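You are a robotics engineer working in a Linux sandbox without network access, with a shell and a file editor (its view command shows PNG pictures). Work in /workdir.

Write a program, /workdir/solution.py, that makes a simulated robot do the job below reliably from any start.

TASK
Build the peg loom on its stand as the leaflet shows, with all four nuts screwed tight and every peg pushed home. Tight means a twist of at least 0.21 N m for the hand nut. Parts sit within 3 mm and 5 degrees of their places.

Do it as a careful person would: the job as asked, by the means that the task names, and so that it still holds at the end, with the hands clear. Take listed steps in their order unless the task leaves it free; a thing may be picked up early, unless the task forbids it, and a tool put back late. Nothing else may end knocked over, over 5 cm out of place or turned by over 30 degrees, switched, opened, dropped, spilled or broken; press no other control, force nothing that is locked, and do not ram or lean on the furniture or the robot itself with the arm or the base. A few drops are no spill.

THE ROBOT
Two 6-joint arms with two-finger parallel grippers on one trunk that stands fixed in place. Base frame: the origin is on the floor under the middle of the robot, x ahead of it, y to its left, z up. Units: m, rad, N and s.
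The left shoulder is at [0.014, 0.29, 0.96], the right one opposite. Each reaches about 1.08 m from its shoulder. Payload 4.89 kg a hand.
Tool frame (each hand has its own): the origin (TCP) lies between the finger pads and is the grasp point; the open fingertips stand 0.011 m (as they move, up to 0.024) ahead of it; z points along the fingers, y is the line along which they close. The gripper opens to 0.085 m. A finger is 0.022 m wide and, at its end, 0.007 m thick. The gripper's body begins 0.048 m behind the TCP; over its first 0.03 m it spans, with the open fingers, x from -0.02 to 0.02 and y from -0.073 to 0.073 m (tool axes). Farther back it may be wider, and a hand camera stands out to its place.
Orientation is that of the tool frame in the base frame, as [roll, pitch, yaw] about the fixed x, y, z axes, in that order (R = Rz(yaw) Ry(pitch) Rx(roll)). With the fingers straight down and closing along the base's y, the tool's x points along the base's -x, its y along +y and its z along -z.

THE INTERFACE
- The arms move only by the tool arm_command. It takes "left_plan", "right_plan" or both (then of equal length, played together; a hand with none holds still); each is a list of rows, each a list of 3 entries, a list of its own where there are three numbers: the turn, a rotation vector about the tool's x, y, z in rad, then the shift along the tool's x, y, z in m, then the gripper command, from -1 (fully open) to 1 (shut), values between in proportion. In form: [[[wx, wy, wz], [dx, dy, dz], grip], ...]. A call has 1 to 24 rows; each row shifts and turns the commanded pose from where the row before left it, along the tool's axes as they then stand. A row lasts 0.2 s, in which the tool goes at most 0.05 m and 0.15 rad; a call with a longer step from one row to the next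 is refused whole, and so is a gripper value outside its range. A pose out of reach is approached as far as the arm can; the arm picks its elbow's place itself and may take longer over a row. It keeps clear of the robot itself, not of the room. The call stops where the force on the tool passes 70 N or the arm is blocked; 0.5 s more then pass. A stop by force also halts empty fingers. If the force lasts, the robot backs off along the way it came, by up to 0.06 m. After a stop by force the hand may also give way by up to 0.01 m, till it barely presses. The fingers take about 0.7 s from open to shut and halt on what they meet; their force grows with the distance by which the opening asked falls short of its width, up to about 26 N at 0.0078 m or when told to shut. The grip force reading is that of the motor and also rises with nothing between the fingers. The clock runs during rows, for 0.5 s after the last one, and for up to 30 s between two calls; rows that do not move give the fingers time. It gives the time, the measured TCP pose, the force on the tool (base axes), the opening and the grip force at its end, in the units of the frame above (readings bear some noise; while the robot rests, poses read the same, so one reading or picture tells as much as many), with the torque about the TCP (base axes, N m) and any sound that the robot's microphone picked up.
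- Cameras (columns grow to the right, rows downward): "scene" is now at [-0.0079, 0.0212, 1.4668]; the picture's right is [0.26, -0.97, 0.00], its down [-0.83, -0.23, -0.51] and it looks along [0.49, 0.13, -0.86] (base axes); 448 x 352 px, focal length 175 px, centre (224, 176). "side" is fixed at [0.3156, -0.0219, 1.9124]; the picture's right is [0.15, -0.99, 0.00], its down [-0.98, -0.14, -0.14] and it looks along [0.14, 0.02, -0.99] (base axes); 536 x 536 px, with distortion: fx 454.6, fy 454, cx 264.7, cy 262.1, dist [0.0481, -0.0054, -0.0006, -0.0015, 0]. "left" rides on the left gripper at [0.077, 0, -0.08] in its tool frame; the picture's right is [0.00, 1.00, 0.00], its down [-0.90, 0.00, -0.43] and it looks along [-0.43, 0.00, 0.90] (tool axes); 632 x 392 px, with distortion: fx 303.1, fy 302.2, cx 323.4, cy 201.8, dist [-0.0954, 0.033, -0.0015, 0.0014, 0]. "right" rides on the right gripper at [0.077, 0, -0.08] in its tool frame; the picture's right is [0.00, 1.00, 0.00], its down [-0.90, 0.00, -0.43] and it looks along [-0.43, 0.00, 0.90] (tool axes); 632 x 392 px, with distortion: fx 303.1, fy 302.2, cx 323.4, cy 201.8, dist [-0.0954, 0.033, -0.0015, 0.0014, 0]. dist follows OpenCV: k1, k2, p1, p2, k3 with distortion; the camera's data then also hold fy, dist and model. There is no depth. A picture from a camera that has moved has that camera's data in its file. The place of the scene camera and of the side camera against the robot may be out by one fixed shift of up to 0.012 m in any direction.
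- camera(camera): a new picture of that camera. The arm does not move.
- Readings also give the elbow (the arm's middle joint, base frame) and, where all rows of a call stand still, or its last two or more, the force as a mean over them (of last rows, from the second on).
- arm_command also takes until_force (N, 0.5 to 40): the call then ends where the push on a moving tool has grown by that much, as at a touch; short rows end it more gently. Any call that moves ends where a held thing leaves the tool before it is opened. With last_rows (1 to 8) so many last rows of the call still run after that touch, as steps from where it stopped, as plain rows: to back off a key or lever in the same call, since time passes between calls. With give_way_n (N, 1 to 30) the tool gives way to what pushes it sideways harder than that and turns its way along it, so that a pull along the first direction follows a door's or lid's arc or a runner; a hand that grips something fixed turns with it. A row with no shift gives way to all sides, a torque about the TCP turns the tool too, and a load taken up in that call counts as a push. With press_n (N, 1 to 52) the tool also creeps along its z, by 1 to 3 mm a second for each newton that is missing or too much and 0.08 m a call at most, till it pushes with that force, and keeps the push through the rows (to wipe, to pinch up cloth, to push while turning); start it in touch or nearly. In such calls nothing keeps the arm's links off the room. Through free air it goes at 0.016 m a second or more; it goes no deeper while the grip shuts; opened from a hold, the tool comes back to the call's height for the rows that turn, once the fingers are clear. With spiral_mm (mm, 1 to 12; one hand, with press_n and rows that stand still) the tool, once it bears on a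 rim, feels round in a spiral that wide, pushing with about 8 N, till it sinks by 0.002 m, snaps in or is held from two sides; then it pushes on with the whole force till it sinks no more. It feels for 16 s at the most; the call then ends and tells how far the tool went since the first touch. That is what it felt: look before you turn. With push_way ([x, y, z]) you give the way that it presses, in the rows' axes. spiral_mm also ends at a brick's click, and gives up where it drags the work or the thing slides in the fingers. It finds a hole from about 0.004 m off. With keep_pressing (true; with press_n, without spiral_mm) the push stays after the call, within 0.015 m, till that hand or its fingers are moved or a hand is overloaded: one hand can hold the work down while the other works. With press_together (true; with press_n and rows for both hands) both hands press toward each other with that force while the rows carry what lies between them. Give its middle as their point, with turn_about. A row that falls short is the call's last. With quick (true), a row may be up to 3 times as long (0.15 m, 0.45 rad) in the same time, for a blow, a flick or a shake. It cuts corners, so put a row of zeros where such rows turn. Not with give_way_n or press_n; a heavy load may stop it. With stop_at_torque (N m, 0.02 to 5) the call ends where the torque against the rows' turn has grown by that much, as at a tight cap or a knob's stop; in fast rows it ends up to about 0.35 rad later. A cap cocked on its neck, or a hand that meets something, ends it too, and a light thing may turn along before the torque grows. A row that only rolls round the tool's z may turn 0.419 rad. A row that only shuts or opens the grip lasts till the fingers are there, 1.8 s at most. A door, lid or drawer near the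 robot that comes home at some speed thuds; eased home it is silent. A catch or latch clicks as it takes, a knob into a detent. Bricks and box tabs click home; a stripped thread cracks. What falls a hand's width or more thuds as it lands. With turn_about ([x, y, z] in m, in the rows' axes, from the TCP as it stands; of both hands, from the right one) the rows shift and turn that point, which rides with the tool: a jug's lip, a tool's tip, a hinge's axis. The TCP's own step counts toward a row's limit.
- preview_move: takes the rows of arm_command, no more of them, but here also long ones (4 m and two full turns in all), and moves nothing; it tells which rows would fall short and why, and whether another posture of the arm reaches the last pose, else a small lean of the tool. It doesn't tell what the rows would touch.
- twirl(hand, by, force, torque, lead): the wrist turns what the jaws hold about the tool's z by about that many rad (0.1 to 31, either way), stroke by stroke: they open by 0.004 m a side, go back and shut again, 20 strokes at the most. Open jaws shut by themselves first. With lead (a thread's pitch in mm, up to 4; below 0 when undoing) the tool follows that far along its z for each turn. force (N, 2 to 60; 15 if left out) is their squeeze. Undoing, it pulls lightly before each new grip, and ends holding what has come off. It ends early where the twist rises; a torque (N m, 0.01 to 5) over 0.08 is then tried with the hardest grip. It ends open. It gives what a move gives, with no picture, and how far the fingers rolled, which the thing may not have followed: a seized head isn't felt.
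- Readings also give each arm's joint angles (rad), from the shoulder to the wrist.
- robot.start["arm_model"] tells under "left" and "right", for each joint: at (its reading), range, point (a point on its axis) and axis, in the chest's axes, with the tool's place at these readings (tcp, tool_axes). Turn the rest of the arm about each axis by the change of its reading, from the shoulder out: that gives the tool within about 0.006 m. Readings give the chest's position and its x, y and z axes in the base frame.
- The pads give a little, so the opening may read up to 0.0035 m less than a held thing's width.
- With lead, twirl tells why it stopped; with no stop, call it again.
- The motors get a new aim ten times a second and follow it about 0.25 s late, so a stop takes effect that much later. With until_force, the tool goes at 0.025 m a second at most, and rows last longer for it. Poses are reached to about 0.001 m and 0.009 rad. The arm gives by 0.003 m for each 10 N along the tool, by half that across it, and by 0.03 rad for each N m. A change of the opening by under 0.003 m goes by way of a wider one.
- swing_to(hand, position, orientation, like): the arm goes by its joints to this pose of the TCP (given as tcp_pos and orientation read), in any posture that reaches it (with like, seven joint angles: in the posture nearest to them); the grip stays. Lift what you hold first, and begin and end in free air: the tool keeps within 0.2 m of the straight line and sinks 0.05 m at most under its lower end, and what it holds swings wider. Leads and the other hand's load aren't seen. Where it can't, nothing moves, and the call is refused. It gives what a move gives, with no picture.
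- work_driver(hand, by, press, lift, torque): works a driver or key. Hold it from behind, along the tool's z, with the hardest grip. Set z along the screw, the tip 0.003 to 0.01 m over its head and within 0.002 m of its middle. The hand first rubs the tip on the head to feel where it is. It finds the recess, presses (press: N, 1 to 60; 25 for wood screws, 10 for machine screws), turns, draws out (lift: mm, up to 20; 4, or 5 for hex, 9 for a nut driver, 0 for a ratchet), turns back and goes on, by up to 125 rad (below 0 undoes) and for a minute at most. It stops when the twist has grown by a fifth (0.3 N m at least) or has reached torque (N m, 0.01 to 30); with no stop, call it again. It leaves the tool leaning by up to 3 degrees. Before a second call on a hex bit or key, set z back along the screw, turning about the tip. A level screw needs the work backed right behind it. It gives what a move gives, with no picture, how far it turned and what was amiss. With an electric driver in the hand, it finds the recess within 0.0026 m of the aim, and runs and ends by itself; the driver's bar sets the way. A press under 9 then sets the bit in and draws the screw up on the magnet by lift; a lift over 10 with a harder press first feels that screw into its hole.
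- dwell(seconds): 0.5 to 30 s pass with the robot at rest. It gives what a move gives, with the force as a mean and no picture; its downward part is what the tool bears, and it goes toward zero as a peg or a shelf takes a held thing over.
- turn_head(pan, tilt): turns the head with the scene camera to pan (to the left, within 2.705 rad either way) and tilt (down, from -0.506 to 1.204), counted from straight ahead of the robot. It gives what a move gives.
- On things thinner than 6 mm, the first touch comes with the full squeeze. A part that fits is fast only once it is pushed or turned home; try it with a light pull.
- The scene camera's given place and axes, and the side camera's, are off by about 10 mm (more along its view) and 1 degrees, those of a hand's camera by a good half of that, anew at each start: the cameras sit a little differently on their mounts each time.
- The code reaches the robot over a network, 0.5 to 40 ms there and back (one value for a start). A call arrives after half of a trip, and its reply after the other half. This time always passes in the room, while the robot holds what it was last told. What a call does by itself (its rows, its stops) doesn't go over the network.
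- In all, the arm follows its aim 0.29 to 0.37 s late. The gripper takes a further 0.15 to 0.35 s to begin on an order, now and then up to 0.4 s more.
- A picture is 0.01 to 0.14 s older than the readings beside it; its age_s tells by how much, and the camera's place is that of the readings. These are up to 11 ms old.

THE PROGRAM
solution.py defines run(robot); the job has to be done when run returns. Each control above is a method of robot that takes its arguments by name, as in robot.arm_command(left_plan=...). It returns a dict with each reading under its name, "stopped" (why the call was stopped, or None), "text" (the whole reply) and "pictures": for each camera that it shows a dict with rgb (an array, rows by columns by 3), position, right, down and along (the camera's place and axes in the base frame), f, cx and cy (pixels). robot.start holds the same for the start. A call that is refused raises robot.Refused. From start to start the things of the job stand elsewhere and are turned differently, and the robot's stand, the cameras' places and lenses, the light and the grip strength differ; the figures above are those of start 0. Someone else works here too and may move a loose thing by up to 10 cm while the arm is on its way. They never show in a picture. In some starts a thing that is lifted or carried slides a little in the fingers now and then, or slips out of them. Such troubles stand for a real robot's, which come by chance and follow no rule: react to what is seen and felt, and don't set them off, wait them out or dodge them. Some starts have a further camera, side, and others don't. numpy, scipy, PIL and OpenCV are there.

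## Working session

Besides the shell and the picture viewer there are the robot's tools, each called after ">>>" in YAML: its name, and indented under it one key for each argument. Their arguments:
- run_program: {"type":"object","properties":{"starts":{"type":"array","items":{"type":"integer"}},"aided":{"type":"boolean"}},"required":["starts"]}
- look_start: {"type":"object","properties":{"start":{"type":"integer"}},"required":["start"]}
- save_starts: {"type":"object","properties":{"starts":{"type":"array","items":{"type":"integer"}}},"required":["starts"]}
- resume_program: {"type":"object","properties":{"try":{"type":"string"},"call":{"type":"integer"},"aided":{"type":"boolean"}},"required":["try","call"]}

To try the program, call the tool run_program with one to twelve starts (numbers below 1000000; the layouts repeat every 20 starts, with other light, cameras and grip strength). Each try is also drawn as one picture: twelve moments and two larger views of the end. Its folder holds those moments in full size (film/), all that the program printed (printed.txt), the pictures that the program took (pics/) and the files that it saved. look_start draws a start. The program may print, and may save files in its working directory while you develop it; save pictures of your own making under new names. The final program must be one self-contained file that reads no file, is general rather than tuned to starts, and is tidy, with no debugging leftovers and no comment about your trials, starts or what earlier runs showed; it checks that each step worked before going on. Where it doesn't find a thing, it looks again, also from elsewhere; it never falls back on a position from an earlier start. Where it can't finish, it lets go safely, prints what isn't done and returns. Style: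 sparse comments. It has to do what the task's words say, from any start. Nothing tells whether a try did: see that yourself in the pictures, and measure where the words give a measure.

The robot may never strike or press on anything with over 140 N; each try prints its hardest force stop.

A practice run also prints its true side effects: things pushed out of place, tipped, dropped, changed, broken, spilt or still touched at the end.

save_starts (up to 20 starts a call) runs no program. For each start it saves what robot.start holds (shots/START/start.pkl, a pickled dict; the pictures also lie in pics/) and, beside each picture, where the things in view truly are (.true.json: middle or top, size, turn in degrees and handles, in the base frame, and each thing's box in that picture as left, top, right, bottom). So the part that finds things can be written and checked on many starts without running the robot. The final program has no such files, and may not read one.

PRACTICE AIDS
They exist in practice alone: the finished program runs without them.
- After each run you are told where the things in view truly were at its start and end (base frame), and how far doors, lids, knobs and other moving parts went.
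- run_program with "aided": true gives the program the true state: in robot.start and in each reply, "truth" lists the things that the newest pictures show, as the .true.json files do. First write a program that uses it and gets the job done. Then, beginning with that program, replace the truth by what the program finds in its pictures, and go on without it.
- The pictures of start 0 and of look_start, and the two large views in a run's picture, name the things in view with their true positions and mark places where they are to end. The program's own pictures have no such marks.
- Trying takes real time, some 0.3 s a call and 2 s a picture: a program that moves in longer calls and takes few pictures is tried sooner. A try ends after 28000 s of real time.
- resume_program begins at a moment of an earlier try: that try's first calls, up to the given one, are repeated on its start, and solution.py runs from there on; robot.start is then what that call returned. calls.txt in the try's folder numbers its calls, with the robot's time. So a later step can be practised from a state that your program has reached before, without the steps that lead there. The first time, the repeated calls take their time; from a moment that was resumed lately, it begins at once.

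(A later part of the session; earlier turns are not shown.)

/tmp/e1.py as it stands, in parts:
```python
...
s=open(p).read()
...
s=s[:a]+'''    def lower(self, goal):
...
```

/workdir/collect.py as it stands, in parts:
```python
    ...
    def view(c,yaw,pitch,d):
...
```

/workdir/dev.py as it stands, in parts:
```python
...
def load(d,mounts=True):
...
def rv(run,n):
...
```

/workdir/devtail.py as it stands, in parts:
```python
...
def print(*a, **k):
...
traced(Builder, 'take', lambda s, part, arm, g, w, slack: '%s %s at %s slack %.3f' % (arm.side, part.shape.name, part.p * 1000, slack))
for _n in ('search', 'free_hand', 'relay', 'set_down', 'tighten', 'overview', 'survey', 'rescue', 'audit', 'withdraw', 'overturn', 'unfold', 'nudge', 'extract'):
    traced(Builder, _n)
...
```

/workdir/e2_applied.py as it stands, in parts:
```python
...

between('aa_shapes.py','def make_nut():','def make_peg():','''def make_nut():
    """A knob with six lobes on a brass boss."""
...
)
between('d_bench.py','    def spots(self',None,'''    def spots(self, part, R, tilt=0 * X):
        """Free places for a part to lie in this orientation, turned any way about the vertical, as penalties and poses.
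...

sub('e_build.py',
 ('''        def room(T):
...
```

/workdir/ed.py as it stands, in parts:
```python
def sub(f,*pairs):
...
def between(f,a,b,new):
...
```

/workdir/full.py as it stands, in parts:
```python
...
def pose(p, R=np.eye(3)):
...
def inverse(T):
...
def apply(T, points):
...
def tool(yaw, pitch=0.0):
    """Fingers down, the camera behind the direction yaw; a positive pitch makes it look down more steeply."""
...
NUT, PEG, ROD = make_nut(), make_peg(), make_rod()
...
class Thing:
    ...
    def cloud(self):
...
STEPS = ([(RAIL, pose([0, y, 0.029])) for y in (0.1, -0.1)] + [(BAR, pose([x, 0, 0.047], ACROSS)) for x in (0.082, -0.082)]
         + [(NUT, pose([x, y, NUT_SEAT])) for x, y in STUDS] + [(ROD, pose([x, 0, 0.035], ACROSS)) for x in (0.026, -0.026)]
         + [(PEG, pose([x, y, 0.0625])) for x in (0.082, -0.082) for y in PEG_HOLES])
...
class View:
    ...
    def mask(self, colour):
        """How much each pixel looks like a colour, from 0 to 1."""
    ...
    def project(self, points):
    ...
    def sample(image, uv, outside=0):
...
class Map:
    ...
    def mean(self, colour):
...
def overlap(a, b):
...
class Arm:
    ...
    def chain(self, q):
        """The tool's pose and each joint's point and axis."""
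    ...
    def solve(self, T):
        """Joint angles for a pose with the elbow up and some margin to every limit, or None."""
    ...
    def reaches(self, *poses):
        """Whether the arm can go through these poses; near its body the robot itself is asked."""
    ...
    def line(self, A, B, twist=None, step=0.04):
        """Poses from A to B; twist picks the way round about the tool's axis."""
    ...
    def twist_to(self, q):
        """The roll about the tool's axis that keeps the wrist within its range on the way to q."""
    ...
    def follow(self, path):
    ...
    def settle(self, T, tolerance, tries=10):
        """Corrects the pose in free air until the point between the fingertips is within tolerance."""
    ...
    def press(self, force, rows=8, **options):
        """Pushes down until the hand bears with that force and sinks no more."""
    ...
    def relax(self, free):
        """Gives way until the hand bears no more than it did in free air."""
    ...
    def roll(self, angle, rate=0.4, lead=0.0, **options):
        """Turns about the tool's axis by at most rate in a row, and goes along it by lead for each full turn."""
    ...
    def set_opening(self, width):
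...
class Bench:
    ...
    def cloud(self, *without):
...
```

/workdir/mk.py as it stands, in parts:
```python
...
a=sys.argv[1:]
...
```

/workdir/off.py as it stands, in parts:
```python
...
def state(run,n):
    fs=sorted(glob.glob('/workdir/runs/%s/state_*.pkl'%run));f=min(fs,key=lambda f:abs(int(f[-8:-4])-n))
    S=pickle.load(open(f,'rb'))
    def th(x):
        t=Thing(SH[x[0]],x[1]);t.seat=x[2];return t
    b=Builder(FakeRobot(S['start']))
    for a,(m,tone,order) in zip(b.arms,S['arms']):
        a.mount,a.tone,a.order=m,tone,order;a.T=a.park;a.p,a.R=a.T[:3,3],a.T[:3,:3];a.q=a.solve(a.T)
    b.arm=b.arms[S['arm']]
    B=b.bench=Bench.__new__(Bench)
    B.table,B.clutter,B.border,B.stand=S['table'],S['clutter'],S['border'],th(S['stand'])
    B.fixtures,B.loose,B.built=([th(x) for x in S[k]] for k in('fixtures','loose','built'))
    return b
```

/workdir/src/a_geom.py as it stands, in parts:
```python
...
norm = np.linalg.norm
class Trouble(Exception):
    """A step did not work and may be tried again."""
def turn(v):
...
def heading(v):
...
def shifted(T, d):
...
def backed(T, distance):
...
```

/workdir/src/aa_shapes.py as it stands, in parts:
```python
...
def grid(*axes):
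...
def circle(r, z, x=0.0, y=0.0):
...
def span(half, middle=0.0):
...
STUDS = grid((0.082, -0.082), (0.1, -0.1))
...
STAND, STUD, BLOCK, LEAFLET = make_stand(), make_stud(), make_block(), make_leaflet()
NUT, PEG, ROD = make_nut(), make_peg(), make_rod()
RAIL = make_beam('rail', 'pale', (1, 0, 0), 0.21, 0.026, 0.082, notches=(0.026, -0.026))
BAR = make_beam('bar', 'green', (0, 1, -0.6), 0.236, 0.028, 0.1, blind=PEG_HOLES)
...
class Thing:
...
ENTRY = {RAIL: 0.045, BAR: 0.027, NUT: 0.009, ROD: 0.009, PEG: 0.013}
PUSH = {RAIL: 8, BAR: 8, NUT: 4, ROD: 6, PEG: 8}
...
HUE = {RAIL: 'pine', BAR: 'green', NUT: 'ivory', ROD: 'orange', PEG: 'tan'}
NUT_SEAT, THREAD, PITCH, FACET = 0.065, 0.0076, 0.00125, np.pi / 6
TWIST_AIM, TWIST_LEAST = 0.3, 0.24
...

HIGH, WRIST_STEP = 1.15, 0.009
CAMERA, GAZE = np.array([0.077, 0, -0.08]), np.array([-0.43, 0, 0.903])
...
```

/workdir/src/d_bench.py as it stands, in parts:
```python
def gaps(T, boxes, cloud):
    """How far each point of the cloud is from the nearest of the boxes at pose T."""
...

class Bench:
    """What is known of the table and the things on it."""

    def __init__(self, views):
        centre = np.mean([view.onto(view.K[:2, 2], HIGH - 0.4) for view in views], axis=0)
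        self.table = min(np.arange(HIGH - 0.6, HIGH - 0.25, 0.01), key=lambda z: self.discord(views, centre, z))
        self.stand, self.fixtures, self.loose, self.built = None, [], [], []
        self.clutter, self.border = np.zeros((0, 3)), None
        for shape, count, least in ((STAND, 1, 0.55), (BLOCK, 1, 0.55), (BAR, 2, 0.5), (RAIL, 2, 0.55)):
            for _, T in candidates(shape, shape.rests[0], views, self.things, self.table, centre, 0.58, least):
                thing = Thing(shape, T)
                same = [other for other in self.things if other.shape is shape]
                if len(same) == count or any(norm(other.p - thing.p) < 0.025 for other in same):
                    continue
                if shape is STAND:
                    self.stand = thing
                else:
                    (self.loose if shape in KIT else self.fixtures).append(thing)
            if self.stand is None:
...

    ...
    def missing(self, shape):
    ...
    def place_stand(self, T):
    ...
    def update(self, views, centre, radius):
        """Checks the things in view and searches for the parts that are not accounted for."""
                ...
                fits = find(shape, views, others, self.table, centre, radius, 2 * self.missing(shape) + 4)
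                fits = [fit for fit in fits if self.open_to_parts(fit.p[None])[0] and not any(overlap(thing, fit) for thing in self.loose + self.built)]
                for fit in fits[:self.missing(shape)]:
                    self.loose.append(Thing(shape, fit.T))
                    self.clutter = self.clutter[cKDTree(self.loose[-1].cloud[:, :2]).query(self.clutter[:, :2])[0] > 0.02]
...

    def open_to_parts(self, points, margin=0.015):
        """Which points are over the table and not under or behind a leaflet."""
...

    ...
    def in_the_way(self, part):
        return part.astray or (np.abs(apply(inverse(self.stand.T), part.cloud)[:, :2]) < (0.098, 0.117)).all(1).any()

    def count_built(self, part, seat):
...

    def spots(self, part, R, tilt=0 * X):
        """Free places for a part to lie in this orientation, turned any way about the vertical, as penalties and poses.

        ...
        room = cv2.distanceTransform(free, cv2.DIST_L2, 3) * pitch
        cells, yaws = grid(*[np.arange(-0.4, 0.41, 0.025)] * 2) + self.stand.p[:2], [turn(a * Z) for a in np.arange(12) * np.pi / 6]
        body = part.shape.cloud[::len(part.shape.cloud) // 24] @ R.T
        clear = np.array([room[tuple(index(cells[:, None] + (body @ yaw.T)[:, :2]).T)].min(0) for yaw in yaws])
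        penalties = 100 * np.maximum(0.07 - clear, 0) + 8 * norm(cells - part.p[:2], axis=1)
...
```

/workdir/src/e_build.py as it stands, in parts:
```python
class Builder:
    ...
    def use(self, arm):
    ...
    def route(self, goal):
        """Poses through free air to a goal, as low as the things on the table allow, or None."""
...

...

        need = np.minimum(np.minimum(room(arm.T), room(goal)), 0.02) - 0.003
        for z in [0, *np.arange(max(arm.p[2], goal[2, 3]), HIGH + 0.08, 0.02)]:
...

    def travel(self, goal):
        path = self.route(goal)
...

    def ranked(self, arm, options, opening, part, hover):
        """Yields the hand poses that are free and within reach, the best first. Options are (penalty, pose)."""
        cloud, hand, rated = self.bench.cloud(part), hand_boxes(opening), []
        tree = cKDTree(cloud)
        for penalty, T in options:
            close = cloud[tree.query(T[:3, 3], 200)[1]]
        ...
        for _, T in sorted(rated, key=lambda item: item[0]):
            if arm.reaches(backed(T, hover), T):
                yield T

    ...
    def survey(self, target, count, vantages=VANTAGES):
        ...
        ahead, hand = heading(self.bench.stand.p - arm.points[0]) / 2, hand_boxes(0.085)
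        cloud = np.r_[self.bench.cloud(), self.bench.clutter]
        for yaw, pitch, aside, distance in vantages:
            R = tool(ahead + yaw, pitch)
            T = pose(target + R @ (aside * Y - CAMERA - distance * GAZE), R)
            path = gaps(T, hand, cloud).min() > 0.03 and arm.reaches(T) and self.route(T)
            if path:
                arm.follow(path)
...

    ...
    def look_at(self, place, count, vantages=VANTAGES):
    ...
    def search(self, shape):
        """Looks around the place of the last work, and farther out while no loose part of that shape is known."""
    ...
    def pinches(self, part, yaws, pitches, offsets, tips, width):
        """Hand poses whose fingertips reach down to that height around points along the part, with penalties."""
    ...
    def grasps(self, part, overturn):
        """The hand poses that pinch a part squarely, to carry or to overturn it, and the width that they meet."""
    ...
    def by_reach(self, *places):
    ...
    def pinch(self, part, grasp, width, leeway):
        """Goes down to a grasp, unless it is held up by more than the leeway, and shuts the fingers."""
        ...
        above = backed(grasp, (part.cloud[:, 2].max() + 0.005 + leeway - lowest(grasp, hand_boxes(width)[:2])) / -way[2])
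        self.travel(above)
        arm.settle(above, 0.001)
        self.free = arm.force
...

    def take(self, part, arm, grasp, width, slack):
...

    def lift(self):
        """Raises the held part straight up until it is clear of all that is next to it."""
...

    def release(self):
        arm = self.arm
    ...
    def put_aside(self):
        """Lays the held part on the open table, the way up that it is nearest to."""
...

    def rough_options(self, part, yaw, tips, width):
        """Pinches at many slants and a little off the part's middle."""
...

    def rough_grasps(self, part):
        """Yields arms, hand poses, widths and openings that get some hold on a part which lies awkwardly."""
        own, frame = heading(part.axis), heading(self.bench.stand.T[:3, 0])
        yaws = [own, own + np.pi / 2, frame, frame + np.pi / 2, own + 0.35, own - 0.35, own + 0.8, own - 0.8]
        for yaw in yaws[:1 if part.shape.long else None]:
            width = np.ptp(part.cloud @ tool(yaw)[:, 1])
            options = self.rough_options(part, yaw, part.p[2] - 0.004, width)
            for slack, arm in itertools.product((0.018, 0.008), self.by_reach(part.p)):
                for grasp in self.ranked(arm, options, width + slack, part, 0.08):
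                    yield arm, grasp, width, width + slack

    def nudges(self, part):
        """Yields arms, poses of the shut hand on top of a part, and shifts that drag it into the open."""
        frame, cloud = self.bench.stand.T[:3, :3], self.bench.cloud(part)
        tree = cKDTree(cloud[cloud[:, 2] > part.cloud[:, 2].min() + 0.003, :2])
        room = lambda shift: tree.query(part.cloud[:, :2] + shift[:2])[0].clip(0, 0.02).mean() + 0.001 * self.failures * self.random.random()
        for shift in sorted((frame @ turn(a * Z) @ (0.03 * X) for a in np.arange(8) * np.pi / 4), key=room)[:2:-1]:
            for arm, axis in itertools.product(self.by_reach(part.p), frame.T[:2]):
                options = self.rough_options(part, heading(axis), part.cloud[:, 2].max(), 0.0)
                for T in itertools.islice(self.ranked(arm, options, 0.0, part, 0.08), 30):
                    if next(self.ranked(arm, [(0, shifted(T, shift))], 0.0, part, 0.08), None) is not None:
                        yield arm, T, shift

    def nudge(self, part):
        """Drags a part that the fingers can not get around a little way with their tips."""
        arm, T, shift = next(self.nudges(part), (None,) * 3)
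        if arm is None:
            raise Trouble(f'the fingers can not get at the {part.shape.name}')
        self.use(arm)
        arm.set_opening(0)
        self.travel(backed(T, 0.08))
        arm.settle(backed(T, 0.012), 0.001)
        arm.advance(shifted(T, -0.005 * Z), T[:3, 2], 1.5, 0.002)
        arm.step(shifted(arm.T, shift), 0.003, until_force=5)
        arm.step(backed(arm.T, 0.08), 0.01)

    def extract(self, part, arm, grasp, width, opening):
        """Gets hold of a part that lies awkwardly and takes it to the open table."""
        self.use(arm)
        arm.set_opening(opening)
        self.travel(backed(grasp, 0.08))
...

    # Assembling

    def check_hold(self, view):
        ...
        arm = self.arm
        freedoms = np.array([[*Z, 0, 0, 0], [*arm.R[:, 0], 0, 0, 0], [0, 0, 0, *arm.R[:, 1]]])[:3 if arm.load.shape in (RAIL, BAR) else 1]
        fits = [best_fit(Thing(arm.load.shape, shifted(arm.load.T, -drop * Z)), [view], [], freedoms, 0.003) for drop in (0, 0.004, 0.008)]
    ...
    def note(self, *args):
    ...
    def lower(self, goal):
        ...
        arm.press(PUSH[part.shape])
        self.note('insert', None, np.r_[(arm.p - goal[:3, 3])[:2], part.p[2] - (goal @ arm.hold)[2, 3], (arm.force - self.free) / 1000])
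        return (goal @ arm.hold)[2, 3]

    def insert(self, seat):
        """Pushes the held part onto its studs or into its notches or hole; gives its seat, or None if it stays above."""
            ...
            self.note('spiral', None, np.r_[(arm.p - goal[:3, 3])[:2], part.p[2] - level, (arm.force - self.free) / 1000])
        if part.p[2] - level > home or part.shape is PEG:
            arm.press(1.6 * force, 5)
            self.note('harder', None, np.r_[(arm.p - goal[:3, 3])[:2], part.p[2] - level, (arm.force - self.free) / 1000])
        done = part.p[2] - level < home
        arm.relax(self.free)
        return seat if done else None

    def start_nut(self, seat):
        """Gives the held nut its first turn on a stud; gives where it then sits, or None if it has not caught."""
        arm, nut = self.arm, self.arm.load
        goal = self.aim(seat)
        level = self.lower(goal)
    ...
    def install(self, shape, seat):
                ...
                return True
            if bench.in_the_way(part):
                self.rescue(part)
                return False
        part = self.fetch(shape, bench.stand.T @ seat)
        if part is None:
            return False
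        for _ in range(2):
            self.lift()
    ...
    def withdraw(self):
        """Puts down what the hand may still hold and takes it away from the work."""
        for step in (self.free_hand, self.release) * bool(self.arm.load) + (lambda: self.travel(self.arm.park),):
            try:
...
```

View /workdir/v/a.png

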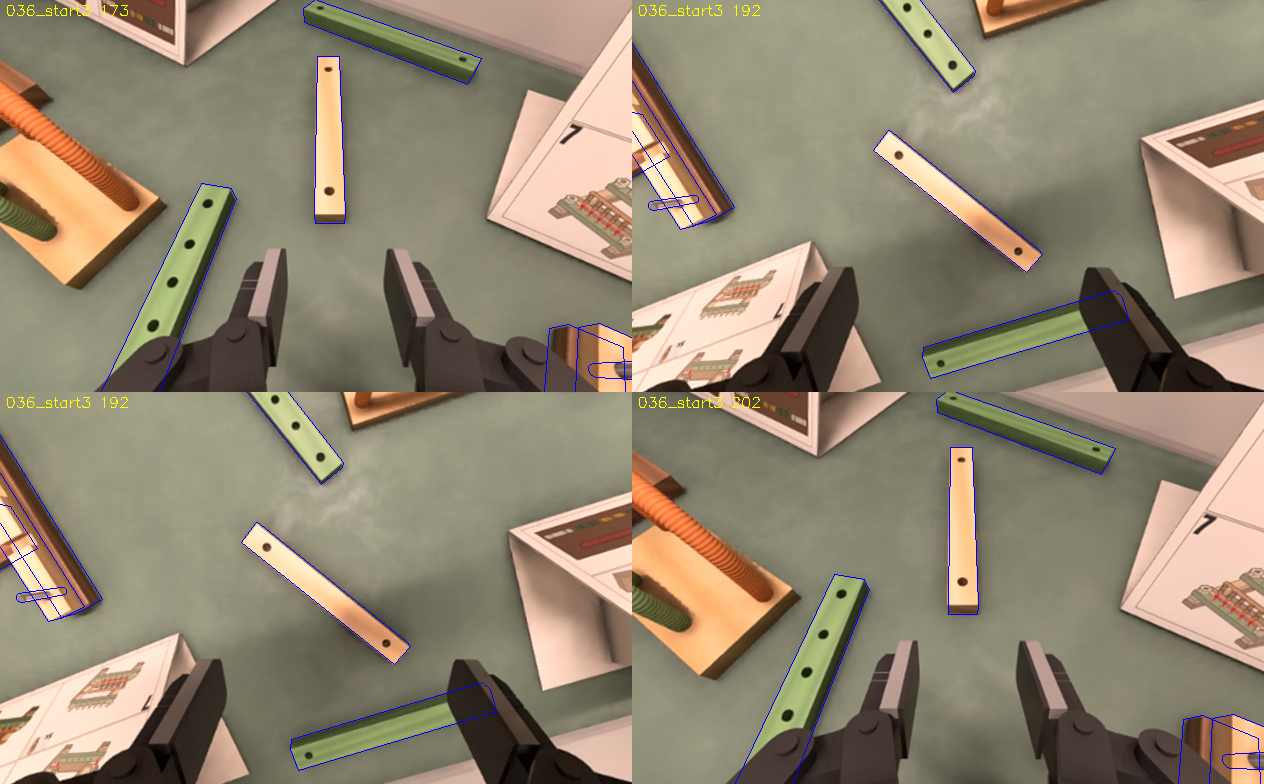

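```bash
cd /workdir; sed -n 172,189p runs/036_start3/calls.txt | tr '\n' ';'; echo; sed -n 200,210p runs/036_start3/calls.txt | tr '\n' ';'; cat > t30.py <<'E'
from off import *
b=state('036_start3',167);B=b.bench;arm=b.arms[0]
for k in (173,202):
    v=rv('036_start3',k)[0];G=v.hand@pose((-0.03,0,0.15));q=arm.solve(G);print(G[:3,3],G[:3,2],q)
    print(arm.chain(q)[1])
print(arm.limits)
E
python t30.py; grep -h "blocked" runs/0[23]*/log.txt | grep "stop:" | cut -c1-140 | sed 's/^ *[0-9]* *[0-9]* *[0-9]* *//' | sort | uniq -c
```

```text
172 345.8 s arm_command;173 345.8 s camera;174 348.4 s arm_command;175 349.9 s arm_command;176 351.4 s arm_command;177 353.0 s arm_command;178 354.5 s arm_command;179 356.1 s arm_command;180 357.6 s arm_command;181 359.1 s arm_command;182 360.6 s arm_command;183 362.2 s arm_command;184 363.7 s arm_command;185 365.9 s arm_command;186 368.0 s arm_command;187 369.9 s arm_command;188 371.7 s arm_command;189 373.4 s arm_command;
200 392.0 s preview_move;201 396.4 s arm_command;202 396.4 s camera;203 398.9 s arm_command;204 400.4 s arm_command;205 402.6 s arm_command;206 404.7 s arm_command;207 406.4 s arm_command;208 408.4 s arm_command;209 410.1 s arm_command;210 410.2 s preview_move;[0.551  0.4427 0.7655] [ 0.6848  0.4517 -0.5719] [-0.1493  0.9605  2.4399  4.3161  1.9227  2.8815]
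[[0.06   0.42   0.9601]
 [0.0805 0.2835 0.9601]
 [0.4054 0.4649 1.2037]
 [0.3062 0.45   0.8247]
 [0.3251 0.3244 0.8247]
 [0.4538 0.3786 0.8467]]
[0.5496 0.443  0.7652] [ 0.6816  0.4523 -0.5751] [-0.1502  0.9588  2.4434  4.3134  1.9232  2.8839]
[[0.06   0.42   0.9601]
 [0.0806 0.2835 0.9601]
 [0.405  0.4652 1.2042]
 [0.3051 0.45   0.8254]
 [0.3241 0.3244 0.8254]
 [0.4528 0.3788 0.8469]]
[[-2.9671  2.9671]
 [-1.6581  1.9548]
 [ 0.0349  2.8623]
 [-1.1519  4.7648]
 [-2.9671  2.9671]
 [-3.0543  3.0543]]
      1 stop: stopped in row 11 (left hand): the arm was blocked (arm near the robot's body); the commanded pose is now the measur
      1 stop: stopped in row 3 (left hand): the arm was blocked (forearm on something outside); the commanded pose is now the meas
      1 stop: stopped in row 6 (left hand): the arm was blocked (arm near the robot's body); the commanded pose is now the measure
```

View /workdir/runs/036_start3/film/07_416s.png

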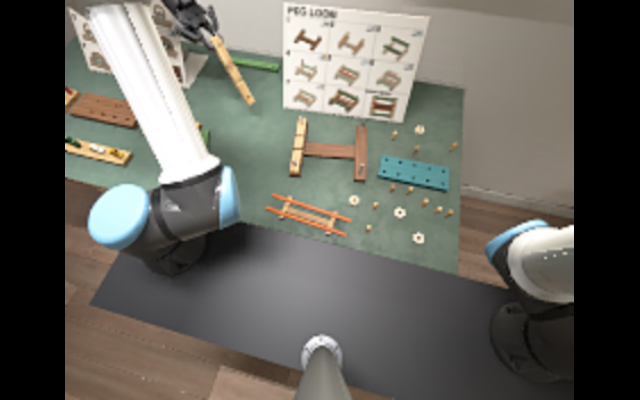

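```bash
cd /workdir; F='look|survey|update|loom w0.[4-9]|above|guide|hold|insert|harder| ! (install|rescue|extract|take|overturn|set_down|nudge)|width \[|astray\?|free_hand|search'; python lg.py 036_start22 150 9999 "$F" | cut -c1-125 | head -64
```

```text
152 seated q0.90 m0.97 n259 [ 0.18 -0.08 0. ]
152 install rod [26. 0.] built 4
153 take left rod at [285.92 138.93 758.51] slack 0.014
159 width [11.8]
161 DROPPED rod [413.3 210. 844.9]
162 PRINT trying again: the rod has slipped out
172 install rod [26. 0.] built 4
172 rescue
173 extract
179 rough width [12. 12.]
181 set_down
(1 stops) 195 install rod [26. 0.] built 4
195 take left rod at [431.17 405.42 746.51] slack 0.014
201 width [11.9]
203 DROPPED rod [447.8 231.7 851.8]
204 PRINT trying again: the rod has slipped out
214 install rod [26. 0.] built 4
215 take left rod at [243.31 150.82 758.51] slack 0.014
221 width [12.]
232 spiral [-2.23 -0.63 4.86 0.6 -2.7 5. ]
237 DROPPED rod [448.1 232.1 847.7]
238 PRINT trying again: the rod has slipped out
259 astray [ 1.35 445.12 229.36 772.07]
259 install rod [26. 0.] built 4
259 rescue
259 extract
265 rough width [11.9 11.69]
267 set_down
(1 stops) 281 install rod [26. 0.] built 4
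281 take left rod at [429.07 431.33 746.51] slack 0.014
288 width [12.]
305 seated q0.87 m0.50 n186 [-0.5 0.01 0. ]
305 install rod [-26. 0.] built 5
361 relay
417 rescue
641 nudge
670 stop: stopped in row 6 (left hand): the arm was blocked (arm near the robot's body); the commanded pose is now the measur
670 PRINT trying again: stopped in row 6 (left hand): the arm was blocked (arm near the robot's body); the commanded pose is 
686 astray [0.]
703 astray [ 1.36 443.38 266.75 779.46]
703 install rod [-26. 0.] built 5
703 rescue
703 nudge
(1 stops) 717 install rod [-26. 0.] built 5
769 relay
821 rescue
841 extract
851 PRINT trying again: the fingers met something beside the rod
855 stop: stopped in row 11 (left hand): the arm was blocked (arm near the robot's body); the commanded pose is now the measu
855 PRINT trying again: stopped in row 11 (left hand): the arm was blocked (arm near the robot's body); the commanded pose is
883 astray [0.]
883 install rod [-26. 0.] built 5
883 rescue
883 extract
888 rough width [ 0. 12.]
888 PRINT trying again: the fingers missed the rod
906 astray [ 1.37 443.47 266.67 778.38]
906 install rod [-26. 0.] built 5
906 rescue
906 nudge
(1 stops) 932 astray [ 1.3 443.58 266.54 778.81]
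932 install rod [-26. 0.] built 5
932 rescue
932 nudge
```

```bash
cd /workdir; python t8.py 036_start22:212 036_start22:250 036_start22:257 036_start22:304 036_start22:700 036_start22:880; python - <<'E'
from off import *
for n in (214,259,305,703,883):
    B=state('036_start22',n).bench
    print(n,[(apply(inverse(B.stand.T),t.p).round(3),(B.stand.T[:3,:3].T@t.axis).round(2)) for t in B.loose if t.shape is ROD])
E
```

```text
214 [(array([-0.046,  0.237,  0.018]), array([ 0.94, -0.33,  0.  ])), (array([0.204, 0.287, 0.018]), array([ 1.  , -0.04,  0.  ]))]
259 [(array([0.206, 0.287, 0.018]), array([ 1.  , -0.04,  0.  ])), (array([0.025, 0.033, 0.032]), array([0.01, 1.  , 0.05]))]
305 [(array([0.257, 0.292, 0.006]), array([ 1.  , -0.04,  0.  ]))]
703 [(array([0.062, 0.033, 0.039]), array([-0.01,  0.99,  0.1 ]))]
883 [(array([ 0.065, -0.117,  0.018]), array([-0.02, -1.  ,  0.  ]))]
```

View /workdir/v/a.png

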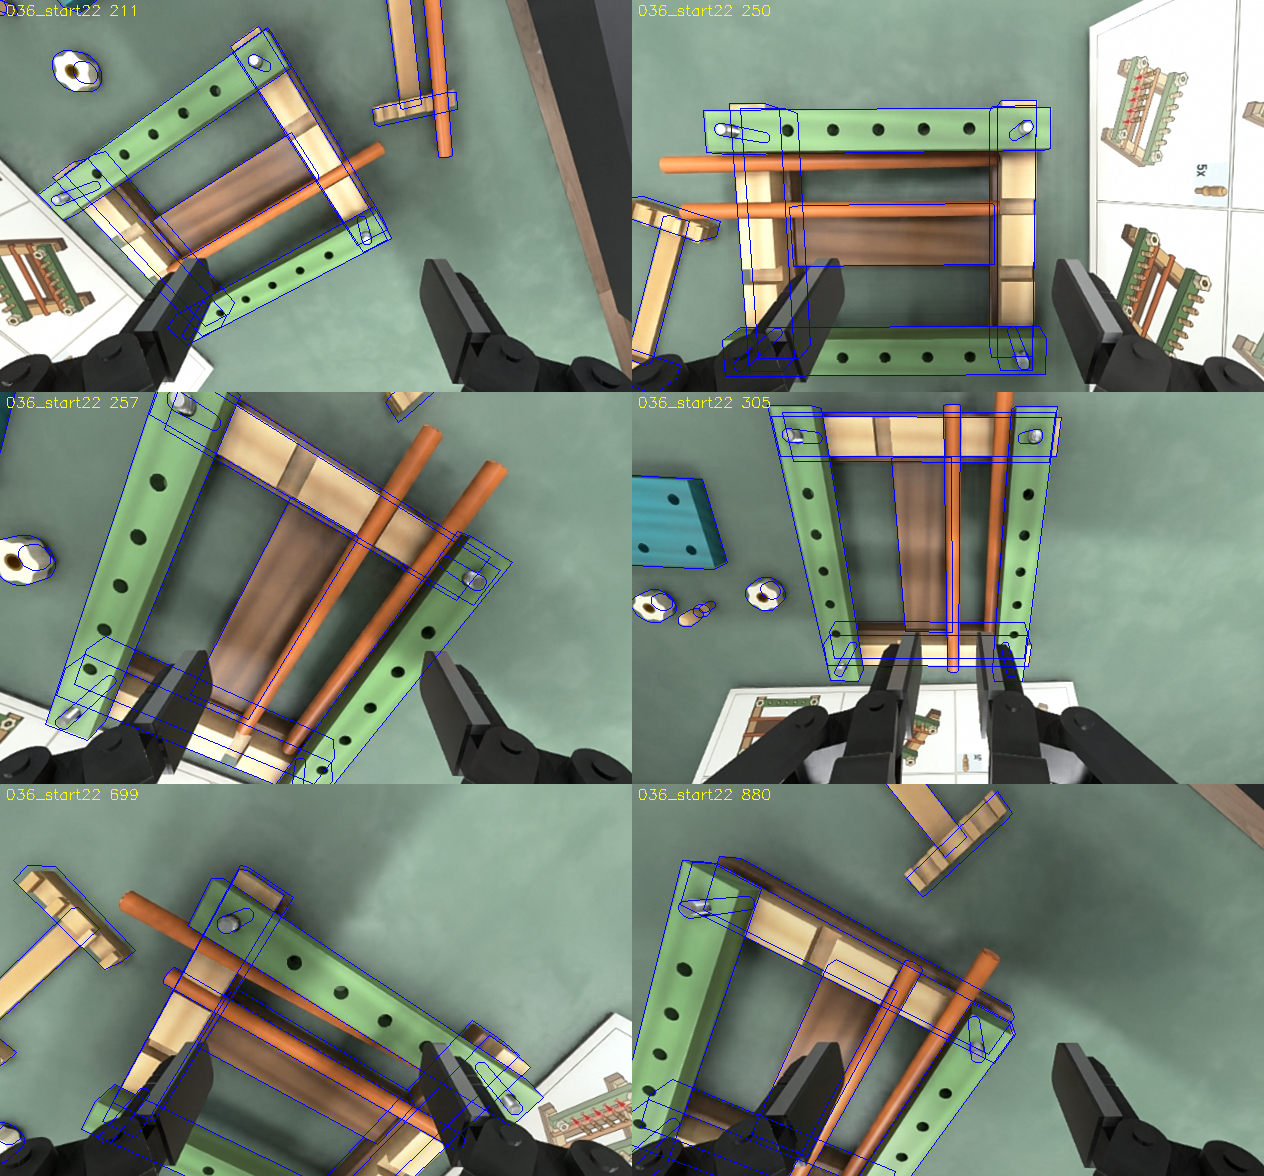

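```bash
cd /workdir; cat ed.py; rm -rf src_bak1; cp -r src src_bak3; cat > t31.py <<'E'
from off import *
for run in '033_start0 034_start21 034_start22 036_start3 036_start24 034_start5 033_start46 034_start47 034_start49 036_start33 036_start15'.split():
    b=state(run,0);B=b.bench;tree=cKDTree(np.r_[B.cloud(),B.clutter]);out=[]
    spots=[t.p for t in B.loose]+[apply(B.stand.T,s[:3,3]) for _,s in STEPS]
    for arm in b.arms:
        d=[]
        for p in spots:
            q=arm.solve(pose(p+0.015*Z,tool(0)))
            if q is None: continue
            j=arm.chain(q)[1][1:5];links=np.concatenate([np.linspace(a,c,8) for a,c in zip(j,j[1:])])
            d.append(tree.query(links)[0].min())
        out.append((len(d),np.sort(d)[:3].round(3)))
    print(run,out)
E
python t31.py
```

```text
def sub(f,*pairs):
    f='/workdir/src/'+f
    s=open(f).read()
    for a,b in pairs:
        assert a in s,(f,a)
        s=s.replace(a,b)
    open(f,'w').write(s)
def between(f,a,b,new):
    p='/workdir/src/'+f; s=open(p).read(); i=s.index(a); j=s.index(b,i) if b else len(s)
    open(p,'w').write(s[:i]+new+s[j:])
033_start0 [(40, array([0.112, 0.124, 0.17 ])), (38, array([0.092, 0.095, 0.114]))]
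034_start21 [(38, array([0.041, 0.157, 0.178])), (35, array([0.02 , 0.068, 0.114]))]
034_start22 [(40, array([0.186, 0.21 , 0.21 ])), (38, array([0.044, 0.125, 0.133]))]
036_start3 [(40, array([0.139, 0.152, 0.157])), (37, array([0.203, 0.217, 0.218]))]
036_start24 [(39, array([0.151, 0.166, 0.201])), (38, array([0.033, 0.119, 0.165]))]
034_start5 [(40, array([0.164, 0.174, 0.211])), (37, array([0.18 , 0.186, 0.192]))]
033_start46 [(40, array([0.176, 0.177, 0.199])), (37, array([0.053, 0.097, 0.131]))]
034_start47 [(38, array([0.122, 0.169, 0.202])), (37, array([0.025, 0.093, 0.108]))]
034_start49 [(40, array([0.114, 0.2  , 0.201])), (37, array([0.056, 0.133, 0.141]))]
036_start33 [(39, array([0.077, 0.111, 0.145])), (38, array([0.033, 0.103, 0.109]))]
036_start15 [(39, array([0.177, 0.195, 0.203])), (33, array([0.006, 0.056, 0.056]))]
```

```bash
cd /workdir; cat > e7.py <<'E'
from ed import *
sub('a_geom.py',("* Y)\n\n","* Y)\n"),) if False else None
sub('d_bench.py',
("""class Bench:
""",'''def arm_room(arm, T, tree, table):
    """How far the forearm stays from the table and from the points of a tree; -1 for a pose out of reach."""
    q = arm.solve(T)
    if q is None:
        return -1
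    joints = arm.chain(q)[1][2:5]
    links = np.linspace(joints[:-1], joints[1:], 8).reshape(-1, 3)
    return min(links[:, 2].min() - table - 0.1, tree.query(links)[0].min(initial=1) - 0.07)


class Bench:
'''),
("self.clutter, self.border = np.zeros((0, 3)), None","self.clutter, self.border, self.trail = np.zeros((0, 3)), None, []"),
("""                fits = [fit for fit in fits if self.open_to_parts(fit.p[None])[0] and not any(overlap(thing, fit) for thing in self.loose + self.built)]
                for fit in fits[:self.missing(shape)]:
""","""                for fit in [fit for fit in fits if self.plausible(Thing(shape, fit.T), views)][:self.missing(shape)]:
"""),
("""    def open_to_parts(self""",'''    def plausible(self, part, views):
        """Whether a part can lie there: on the table, not inside another thing and, if a rod, with its colour."""
        stand = np.array([[solid.corners.min(0), solid.corners.max(0)] for solid in STAND.solids])
        if gaps(self.stand.T, stand, part.cloud).min() < -0.004 or any(overlap(thing, part) for thing in self.loose + self.built):
            return False
        core = part.p + np.outer(np.linspace(-0.1, 0.1, 20), part.axis)
        orange = part.shape is not ROD or any(view.sample(view.mask('orange'), view.project(core)).mean() > 0.3 for view in views)
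        return orange and self.open_to_parts(part.p[None])[0]

    def open_to_parts(self'''),
("""        return part.astray or (np.abs(apply(inverse(self.stand.T), part.cloud)[:, :2]) < (0.098, 0.117)).all(1).any()
""",'''        return part.astray or any((np.abs(apply(inverse(T), part.cloud)[:, :2]) < (0.098, 0.117)).all(1).any() for T in self.track())

    def track(self):
        """The stand's pose, and its poses on the way back if it has been slid aside."""
        places = self.trail + [self.stand.p]
        return [self.stand.T] + [pose(p, self.stand.T[:3, :3]) for a, b in zip(places, places[1:]) for p in np.linspace(a, b, 12)]
'''))
between('d_bench.py',"    def spots(self","        cells, yaws =",'''    def floor(self, obstacles):
        """Which cells of the table are free, on a grid along the stand's axes, and a function that gives the cells of points."""
        cell = lambda points: np.round(((points[..., :2] - self.stand.p[:2]) @ self.stand.T[:2, :2] + 0.7) / CELL).astype(np.int32)
        index = lambda points: tuple(np.moveaxis(cell(points).clip(0, 279), -1, 0))
        free = cv2.fillConvexPoly(np.zeros((280, 280), np.uint8), cell(self.border[:, 0])[:, ::-1].copy(), 1)
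        free[index(np.r_[obstacles, self.clutter])] = 0
        return free, index

    def traps(self, part):
        """Whether a small part lies on the table between the stand's feet."""
        return not part.shape.long and (np.abs(apply(inverse(self.stand.T), part.p)) < (0.115, 0.09, 0.021)).all()

    def escapes(self, part):
        """Ways of two legs on which the loom can slide away from a part; on the first it may sweep the part along."""
        x, y, _ = apply(inverse(self.stand.T), part.p)
        away = -0.12 * self.stand.T[:3, :3] @ (np.sign(x) * X if abs(y) < 0.1 else np.sign(y) * Y)
        inside = [thing for thing in self.loose if self.traps(thing)]
        free, index = self.floor(self.cloud(self.stand, *self.built, *inside))
        free = cv2.erode(free, np.ones((int(0.21 / CELL) + 1, int(0.24 / CELL) + 1)))
        room = (cv2.distanceTransform(free, cv2.DIST_L2, 3) - cv2.distanceTransform(1 - free, cv2.DIST_L2, 3)) * CELL
        firsts, share = grid(*[np.arange(-0.4, 0.41, 0.01)] * 2, [0]), np.linspace(0, 1, 40)[:, None, None]
        clear = room[index(self.stand.p + np.r_[share * firsts, firsts + share[::3] * away])]
        costs = norm(firsts, axis=1) + 30 * np.maximum(0.02 - clear, 0).mean(0)
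        order = [i for i in np.argsort(costs) if clear[:, i].min() >= min(clear[0, i], 0.008)]
        return [(self.stand.p + firsts[i], self.stand.p + firsts[i] + away) for i in order[:400:8]]

    def spots(self, part, R, tilt=0 * X):
        """Free places for a part to lie in this orientation, turned any way about the vertical, as penalties and poses.

        With a tilt, each pose is the one from which the part falls into the place about its lowest edge."""
        footprint = grid(np.linspace(-0.105, 0.105, 12), np.linspace(-0.118, 0.118, 12), [0])
        free, index = self.floor(np.concatenate([self.cloud(part)] + [apply(T, footprint) for T in self.track()]))
        room = cv2.distanceTransform(free, cv2.DIST_L2, 3) * CELL
''')
sub('d_bench.py',("room[tuple(index(cells[:, None] + (body @ yaw.T)[:, :2]).T)].min(0)","room[index(cells[:, None] + (body @ yaw.T)[:, :2])].min(1)"))
sub('aa_shapes.py',("HIGH, WRIST_STEP = 1.15, 0.009","HIGH, WRIST_STEP, CELL = 1.15, 0.009, 0.005"))

between('e_build.py',"        need = np.minimum(np.minimum(room(arm.T)","    def travel(self",'''        tree, ends = cKDTree(cloud), np.minimum(room(arm.T), room(goal))
        elbowroom = np.clip(min(arm_room(arm, T, tree, table) for T in (arm.T, goal)), -0.05, 0) - 0.003
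        for margin, z in itertools.product((0.02, 0.007), [0, *np.arange(max(arm.p[2], goal[2, 3]), HIGH + 0.08, 0.02)]):
            up, over = (shifted(T, max(z - T[2, 3], 0) * Z) for T in (arm.T, goal))
            path = arm.line(arm.T, up) + arm.line(up, over, arm.twist_to(q)) + arm.line(over, goal)
            need = np.minimum(ends, margin) - 0.003
            if all((room(T) >= need).all() for T in path) and all(arm_room(arm, T, tree, table) > elbowroom for T in path[::3]):
                return path
        return None

''')
sub('e_build.py',
("""        tree = cKDTree(cloud)
        for penalty, T in options:""","""        tree, all_round = cKDTree(cloud), cKDTree(np.r_[cloud, self.bench.clutter])
        for penalty, T in options:"""),
("""            if arm.reaches(backed(T, hover), T):
""","""            if arm_room(arm, T, all_round, self.bench.table) > 0 and arm.reaches(backed(T, hover), T):
"""),
("""        cloud = np.r_[self.bench.cloud(), self.bench.clutter]
        for yaw, pitch""","""        cloud = np.r_[self.bench.cloud(), self.bench.clutter]
        tree = cKDTree(cloud)
        for yaw, pitch"""),
("""            path = gaps(T, hand, cloud).min() > 0.03 and arm.reaches(T) and self.route(T)
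""","""            path = gaps(T, hand, cloud).min() > 0.03 and arm_room(arm, T, tree, self.bench.table) > 0 and arm.reaches(T) and self.route(T)
"""),
("""        self.travel(above)
        arm.settle(above, 0.001)""","""        arm.follow(self.route(above) or self.approach(above, backed(grasp, 0.08)))
        arm.settle(above, 0.001)"""),
)
sub('e_build.py',("""        arm.follow(self.route(above) or self.approach(above, backed(grasp, 0.08)))
""","""        arm.follow(arm.line(arm.T, above))
"""))
between('e_build.py',"    def lift(self)","    def release(self)",'''    def raise_gently(self, T):
        """Moves the held part to T; where it sticks or is heavier than any part, it goes back to where it was."""
        arm, start = self.arm, self.arm.T
        if not arm.step(T, 0.01, until_force=5) or self.free[2] - arm.force[2] > 2.5:
            name, arm.load = arm.load.shape.name, None
            arm.step(start, 0.01)
            raise Trouble(f'the {name} hangs on something')
        self.note('weight', None, (self.free - arm.force) / 1000)

    def lift(self):
        """Raises the held part straight up until it is clear of all that is next to it."""
        arm = self.arm
        cloud, body = self.bench.cloud(arm.load), arm.load.cloud
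        near = cloud[cKDTree(body[:, :2]).query(cloud[:, :2])[0] < 0.012, 2]
        arm.step(shifted(arm.T, np.clip(near.max(initial=0) + 0.02 - body[:, 2].min(), 0.035, 0.08) * Z))
        self.note('lift', None, (self.free - arm.force) / 1000)

''')
between('e_build.py',"    def rough_options(self","    # Assembling",'''    def rough_grasps(self, part):
        """Yields arms, hand poses, widths and openings that get some hold on a part which lies awkwardly."""
        own, frame = heading(part.axis), heading(self.bench.stand.T[:3, 0])
        yaws = [own, own + np.pi / 2, frame, frame + np.pi / 2, own + 0.35, own - 0.35, own + 0.8, own - 0.8]
        for yaw in yaws[:1 if part.shape.long else None]:
            width = np.ptp(part.cloud @ tool(yaw)[:, 1])
            if part.shape.long:
                offsets = np.outer(self.bench.threaded(part) or np.linspace(-1, 1, 11) * (part.shape.half[0] - 0.01), part.axis)
            else:
                offsets = np.outer(np.arange(-3, 4) * 0.0035, turn(yaw * Z) @ X)
            options = self.pinches(part, (yaw, yaw + np.pi), np.arange(-6, 8) * 0.13, offsets, part.p[2] - 0.004, width)
            for slack, arm in itertools.product((0.018, 0.008), self.by_reach(part.p)):
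                for grasp in self.ranked(arm, options, width + slack, part, 0.08):
                    yield arm, grasp, width, width + slack

    def extract(self, part):
        """Gets hold of a part that lies awkwardly and takes it to the open table; False if the fingers can not get at it."""
        arm, grasp, width, opening = next(self.rough_grasps(part), (None,) * 4)
        if arm is None:
            return False
        self.use(arm)
        arm.set_opening(opening)
        self.travel(backed(grasp, 0.08))
        self.pinch(part, grasp, width, 0.008)
        self.note('rough width', None, [arm.width, width])
        if not part.shape.half.min() < arm.width < width + 0.008:
            raise Trouble(f'the fingers missed the {part.shape.name}')
        hold = inverse(arm.T) @ part.T
        arm.load, arm.hold, arm.grip_width = part, pose(hold[:3, 3] * (1, 0, 1), hold[:3, :3]), 0.0
        self.raise_gently(backed(arm.T, 0.04 if part.shape.long else 0.08))
        self.lift()
        self.put_aside()
        return True

    def slide(self, ways):
        """Takes the loom by a bar and slides it over the table through the places of one of the ways; False if none will do."""
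        bench, handles = self.bench, []
        for bar in (thing for thing in bench.built if thing.shape is BAR):
            options, width = self.grasps(bar, False)
            handles += [(bar, arm, T) for arm in self.by_reach(bar.p) for T in itertools.islice(self.ranked(arm, options, width + 0.014, bar, 0.08), 1)]
        tree = cKDTree(np.r_[bench.cloud(), bench.clutter])
        for way, (bar, arm, grasp) in itertools.product(ways, handles):
            poses = [grasp] + [shifted(grasp, place - bench.stand.p) for place in way]
            if all(arm_room(arm, T, tree, bench.table) > 0 for T in poses) and arm.reaches(*poses, backed(poses[-1], 0.08)):
                break
        else:
            return False
        self.take(bar, arm, inverse(bar.T) @ grasp, width, 0.014)
        arm.load, offset = None, bench.stand.p - arm.p
        for place in way:
            back = bool(bench.trail) and place is bench.trail[-1]
            bench.trail += [] if back else [bench.stand.p]
            try:
                arrived = arm.step(pose(place - offset, arm.R), until_force=12)
            finally:
                bench.place_stand(shifted(bench.stand.T, (arm.p + offset - bench.stand.p) * (1, 1, 0)))
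            self.note('slid', None, np.r_[bench.stand.p, (arm.force - self.free) / 1000])
            if not arrived:
                raise Trouble('the loom does not slide')
            del bench.trail[len(bench.trail) - back:]
        arm.relax(self.free)
        self.release()
        return True

    def uncover(self, part):
        """Slides the loom away from a part; False if there is no room for that."""
        bench = self.bench
        trapped, start = bench.traps(part), bench.stand.p
        if norm(part.p - start) > 0.2 or not self.slide(bench.escapes(part)):
            return False
        self.place = part.p + trapped * (bench.trail[-1] - start)
        self.failures += 1
        return True

    def slide_back(self):
        if not self.slide([self.bench.trail[::-1]]):
            raise Trouble('the loom can not be slid back')
        self.bench.update(self.look_at(self.bench.stand.p, 2), self.bench.stand.p, 0.2)

    def rescue(self, part):
        """Brings a part that lies awkwardly into the open and looks how it came to rest."""
        self.place, part.astray, bench = part.p, True, self.bench
        means = (self.uncover, self.extract) if bench.traps(part) != (self.failures % 4 == 3) else (self.extract, self.uncover)
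        used = next((step for step in means if step(part)), None)
        if used is None:
            raise Trouble(f'the fingers can not get at the {part.shape.name}')
        self.search(part.shape)
        for freed in bench.loose:
            freed.astray |= used == self.uncover and freed.shape is part.shape and norm(freed.p - self.place) < 0.03

''')
sub('d_bench.py',("""    def escapes(self""",'''    def threaded(self, part):
        """The places along a beam, from its middle, at which a stud runs through it."""
        tips = apply(inverse(part.T) @ self.stand.T, np.c_[STUDS, np.full(4, 0.062)])
        reach = {RAIL: 0.082, BAR: 0.1}.get(part.shape, 1)
        return [x - np.sign(x) * 0.005 for x, y, z in tips if np.hypot(abs(x) - reach, y) < 0.006 and z * np.sign(part.T[2, 2]) > -0.009]

    def escapes(self'''))
sub('e_build.py',
("""            if bench.in_the_way(part):
                self.rescue(part)
                return False
""","""            if bench.in_the_way(part):
                self.rescue(part)
                return False
        if bench.trail:
            self.slide_back()
            return False
"""),
("""        if part.p[2] - level > home or part.shape is PEG:
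""","""        if part.shape in (RAIL, BAR) and home + 0.008 < part.p[2] - level < ENTRY[part.shape] - 0.002:
            self.swivel(level + home + 0.008)
        if part.p[2] - level > home or part.shape is PEG:
"""),
("""        arm.relax(self.free)
        return seat if done else None
""","""        arm.relax(self.free)
        if not done and part.shape in (RAIL, BAR) and part.p[2] - level < ENTRY[part.shape] - 0.002:
            # Pulled up by its middle, a beam that is canted on a stud would take the stand along.
            arm.load, part.astray, self.place = None, True, part.p
            raise Trouble(f'the {part.shape.name} is canted on a stud')
        return seat if done else None
"""),
("""    def insert(self, seat):""",'''    def swivel(self, level):
        """Where only one hole of a beam has found its stud, swings the other end about that stud until the beam sinks to a level."""
        arm, part = self.arm, self.arm.load
        low = np.sign(np.cross(part.axis, Z) @ arm.torque) or 1
        for end, way in itertools.product((low, -low), (1, 1, 1, -1, -1, -1, -1, -1, -1, 1, 1, 1)):
            pivot = apply(arm.hold, end * {RAIL: 0.082, BAR: 0.1}[part.shape] * X) * (1, 1, 0)
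            arm.roll(way * WRIST_STEP, press_n=6, turn_about=pivot.tolist())
            self.note('swivel %d %d' % (end, way), None, np.r_[part.p[2] - level, (arm.force - self.free) / 1000, arm.torque / 10])
            if part.p[2] < level:
                return

    def insert(self, seat):'''),
("(arm.force - self.free) / 1000])\n        if part.shape in","(arm.force - self.free) / 1000, arm.torque / 10])\n        if part.shape in"),
("""        for step in (self.free_hand, self.release) * bool(self.arm.load) + (lambda""","""        steps = (self.free_hand, self.release) * bool(self.arm.load) + (self.slide_back,) * bool(self.bench and self.bench.trail)
        for step in steps + (lambda"""),
)
E
python e7.py && sed -i "s/'nudge', 'extract'/'uncover', 'slide', 'swivel', 'extract'/" devtail.py && sed -i "s/B.table,B.clutter,B.border,B.stand=/B.trail=[];B.table,B.clutter,B.border,B.stand=/" off.py && python mk.py && python lint.py | grep -v "unused local"; grep -n "def pinch" -A16 src/e_build.py | tail -18
```

```text
1984 lines
undefined PROXY log
undefined PROXY _install
undefined BUILDER look
undefined PROXY look
undefined PROXY run
undefined BUILDER run
unused globals ['ACROSS', 'run', 'os', 'copy', '_look']
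never set set()
never read {'truth', '__getattr__', '__init__'}
--
228:    def pinch(self, part, grasp, width, leeway):
229-        """Goes down to a grasp, unless it is held up by more than the leeway, and shuts the fingers."""
230-        arm, way = self.arm, grasp[:3, 2]
231-        above = backed(grasp, (part.cloud[:, 2].max() + 0.005 + leeway - lowest(grasp, hand_boxes(width)[:2])) / -way[2])
232-        arm.follow(arm.line(arm.T, above))
233-        arm.settle(above, 0.001)
234-        self.free = arm.force
235-        left = arm.advance(grasp, way, 5)
236-        if left > leeway:
237-            raise Trouble(f'the fingers met something beside the {part.shape.name}')
238-        arm.settle(backed(grasp, (left + 0.002) * bool(arm.stopped and left > 0.0015)), 0.0007, 3)
239-        arm.grip(0)
240-        arm.grip_width = arm.width
241-
242-    def take(self, part, arm, grasp, width, slack):
243-        self.use(arm)
244-        arm.set_opening(width + slack)
```

```bash
cd /workdir; cat > e8.py <<'E'
from ed import *
sub('e_build.py',
("        arm.follow(arm.line(arm.T, above))\n","        arm.follow(self.route(above) or arm.line(arm.T, above))\n"),
("""        steps = (self.free_hand, self.release) * bool(self.arm.load) + (self.slide_back,) * bool(self.bench and self.bench.trail)
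""","""        steps = (self.free_hand, self.release) + (self.slide_back,) * bool(self.bench and self.bench.trail)
"""),
("""        if part.shape in (RAIL, BAR) and home + 0.008 < part.p[2] - level < ENTRY[part.shape] - 0.002:
            self.swivel(level + home + 0.008)
""","""        canted = lambda: part.shape in STUD_SPAN and home + 0.004 < part.p[2] - level < ENTRY[part.shape] - 0.002
        if canted():
            self.swivel(canted)
"""),
("""        if not done and part.shape in (RAIL, BAR) and part.p[2] - level < ENTRY[part.shape] - 0.002:
""","""        if not done and part.shape in STUD_SPAN and part.p[2] - level < ENTRY[part.shape] - 0.002:
"""))
between('e_build.py',"    def swivel(self","    def insert(self",'''    def swivel(self, canted):
        """Where only one hole of a beam has found its stud, swings the other end about that stud until it drops too."""
        arm, part = self.arm, self.arm.load
        low = 1 if np.cross(Z, part.axis) @ arm.torque > 0 else -1
        for end, way in itertools.product((low, -low), (1, 1, 1, -1, -1, -1, -1, -1, -1, 1, 1, 1)):
            pivot, before = apply(arm.hold, end * STUD_SPAN[part.shape] * X) * (1, 1, 0), part.p[2]
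            arm.roll(way * WRIST_STEP, press_n=6, turn_about=pivot.tolist())
            self.note('swivel %d %d' % (end, way), None, np.r_[part.p[2] - self.bench.table, (arm.force - self.free) / 1000, arm.torque / 10])
            if part.p[2] < before - 0.002:
                arm.press(PUSH[part.shape])
            if not canted():
                return

''')
sub('d_bench.py',("""        reach = {RAIL: 0.082, BAR: 0.1}.get(part.shape, 1)
""","""        reach = STUD_SPAN.get(part.shape, 1)
"""))
sub('aa_shapes.py',("NUT_SEAT, THREAD","STUD_SPAN = {RAIL: 0.082, BAR: 0.1}\nNUT_SEAT, THREAD"))
sub('e_build.py',("[:3 if arm.load.shape in (RAIL, BAR) else 1]","[:3 if arm.load.shape in STUD_SPAN else 1]"))
E
python e8.py; python mk.py; cat > t32.py <<'E'
from off import *
ims=[]
for run in '033_start0 034_start21 034_start22 036_start3 036_start24 034_start5 033_start46 034_start47 034_start49 036_start33 036_start15'.split():
    b=state(run,0);B=b.bench;B.note=b.note=lambda *a:None
    if B.stand.T[0,0]<-0.5: pass
    for shape,seat in STEPS[:4]:
        t=[t for t in B.loose if t.shape is shape][0];B.count_built(t,seat)
    B.place_stand(B.stand.T)
    im=np.full((400,420,3),255,np.uint8)
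    px=lambda p:np.int32(np.c_[210-(p[:,1]-0.22)*380,400-(p[:,0]-0.0)*380])
    for t in B.things:
        for s in t.shape.solids: cv2.polylines(im,[cv2.convexHull(px(apply(t.T,s.corners)))],True,(0,0,255) if t in B.loose else (255,0,0),1)
    for p in px(B.clutter): cv2.circle(im,tuple(map(int,p)),0,(0,155,155))
    cv2.polylines(im,[px(B.border[:,0])],True,(0,155,155),1)
    out=[]
    for sx,col in((1,(0,160,0)),(-1,(200,0,200))):
        part=[t for t in B.loose if t.shape is NUT][0];old=part.T
        part.T=B.stand.T@pose([sx*0.07,0.02,0.009]);t0=time.time();W=B.escapes(part)
        got=[]
        def take(bar,arm,*a): got.append((arm.side,sys._getframe(1).f_locals['way']));raise KeyError
        b.take=take
        try: b.slide(W)
        except KeyError: pass
        out.append((len(W),got and (got[0][0],(got[0][1][0]-B.stand.p)[:2].round(2)),'%.1fs'%(time.time()-t0)))
        if got:
            w=got[0][1];cv2.polylines(im,[px(np.array([B.stand.p,*w]))],False,col,2)
            cv2.polylines(im,[cv2.convexHull(px(apply(pose(w[1],B.stand.T[:3,:3]),grid(span(0.105),span(0.118),[0]))))],True,col,1)
        part.T=old
    print(run,out)
    cv2.putText(im,run,(5,15),0,0.5,(0,0,0));cv2.rectangle(im,(0,0),(419,399),(0,0,0));ims.append(im)
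ims.append(ims[0]*0)
cv2.imwrite('v/a.png',np.vstack([np.hstack(ims[i:i+4]) for i in range(0,12,4)]))
E
python t32.py
```

```text
1988 lines
033_start0 [(5, ('left', array([0.  , 0.32])), '0.9s'), (0, [], '0.9s')]Traceback (most recent call last):
  File "/workdir/t32.py", line 7, in <module>
    t=[t for t in B.loose if t.shape is shape][0];B.count_built(t,seat)
      ~~~~~~~~~~~~~~~~~~~~~~~~~~~~~~~~~~~~~~~~^^^
IndexError: list index out of range
```

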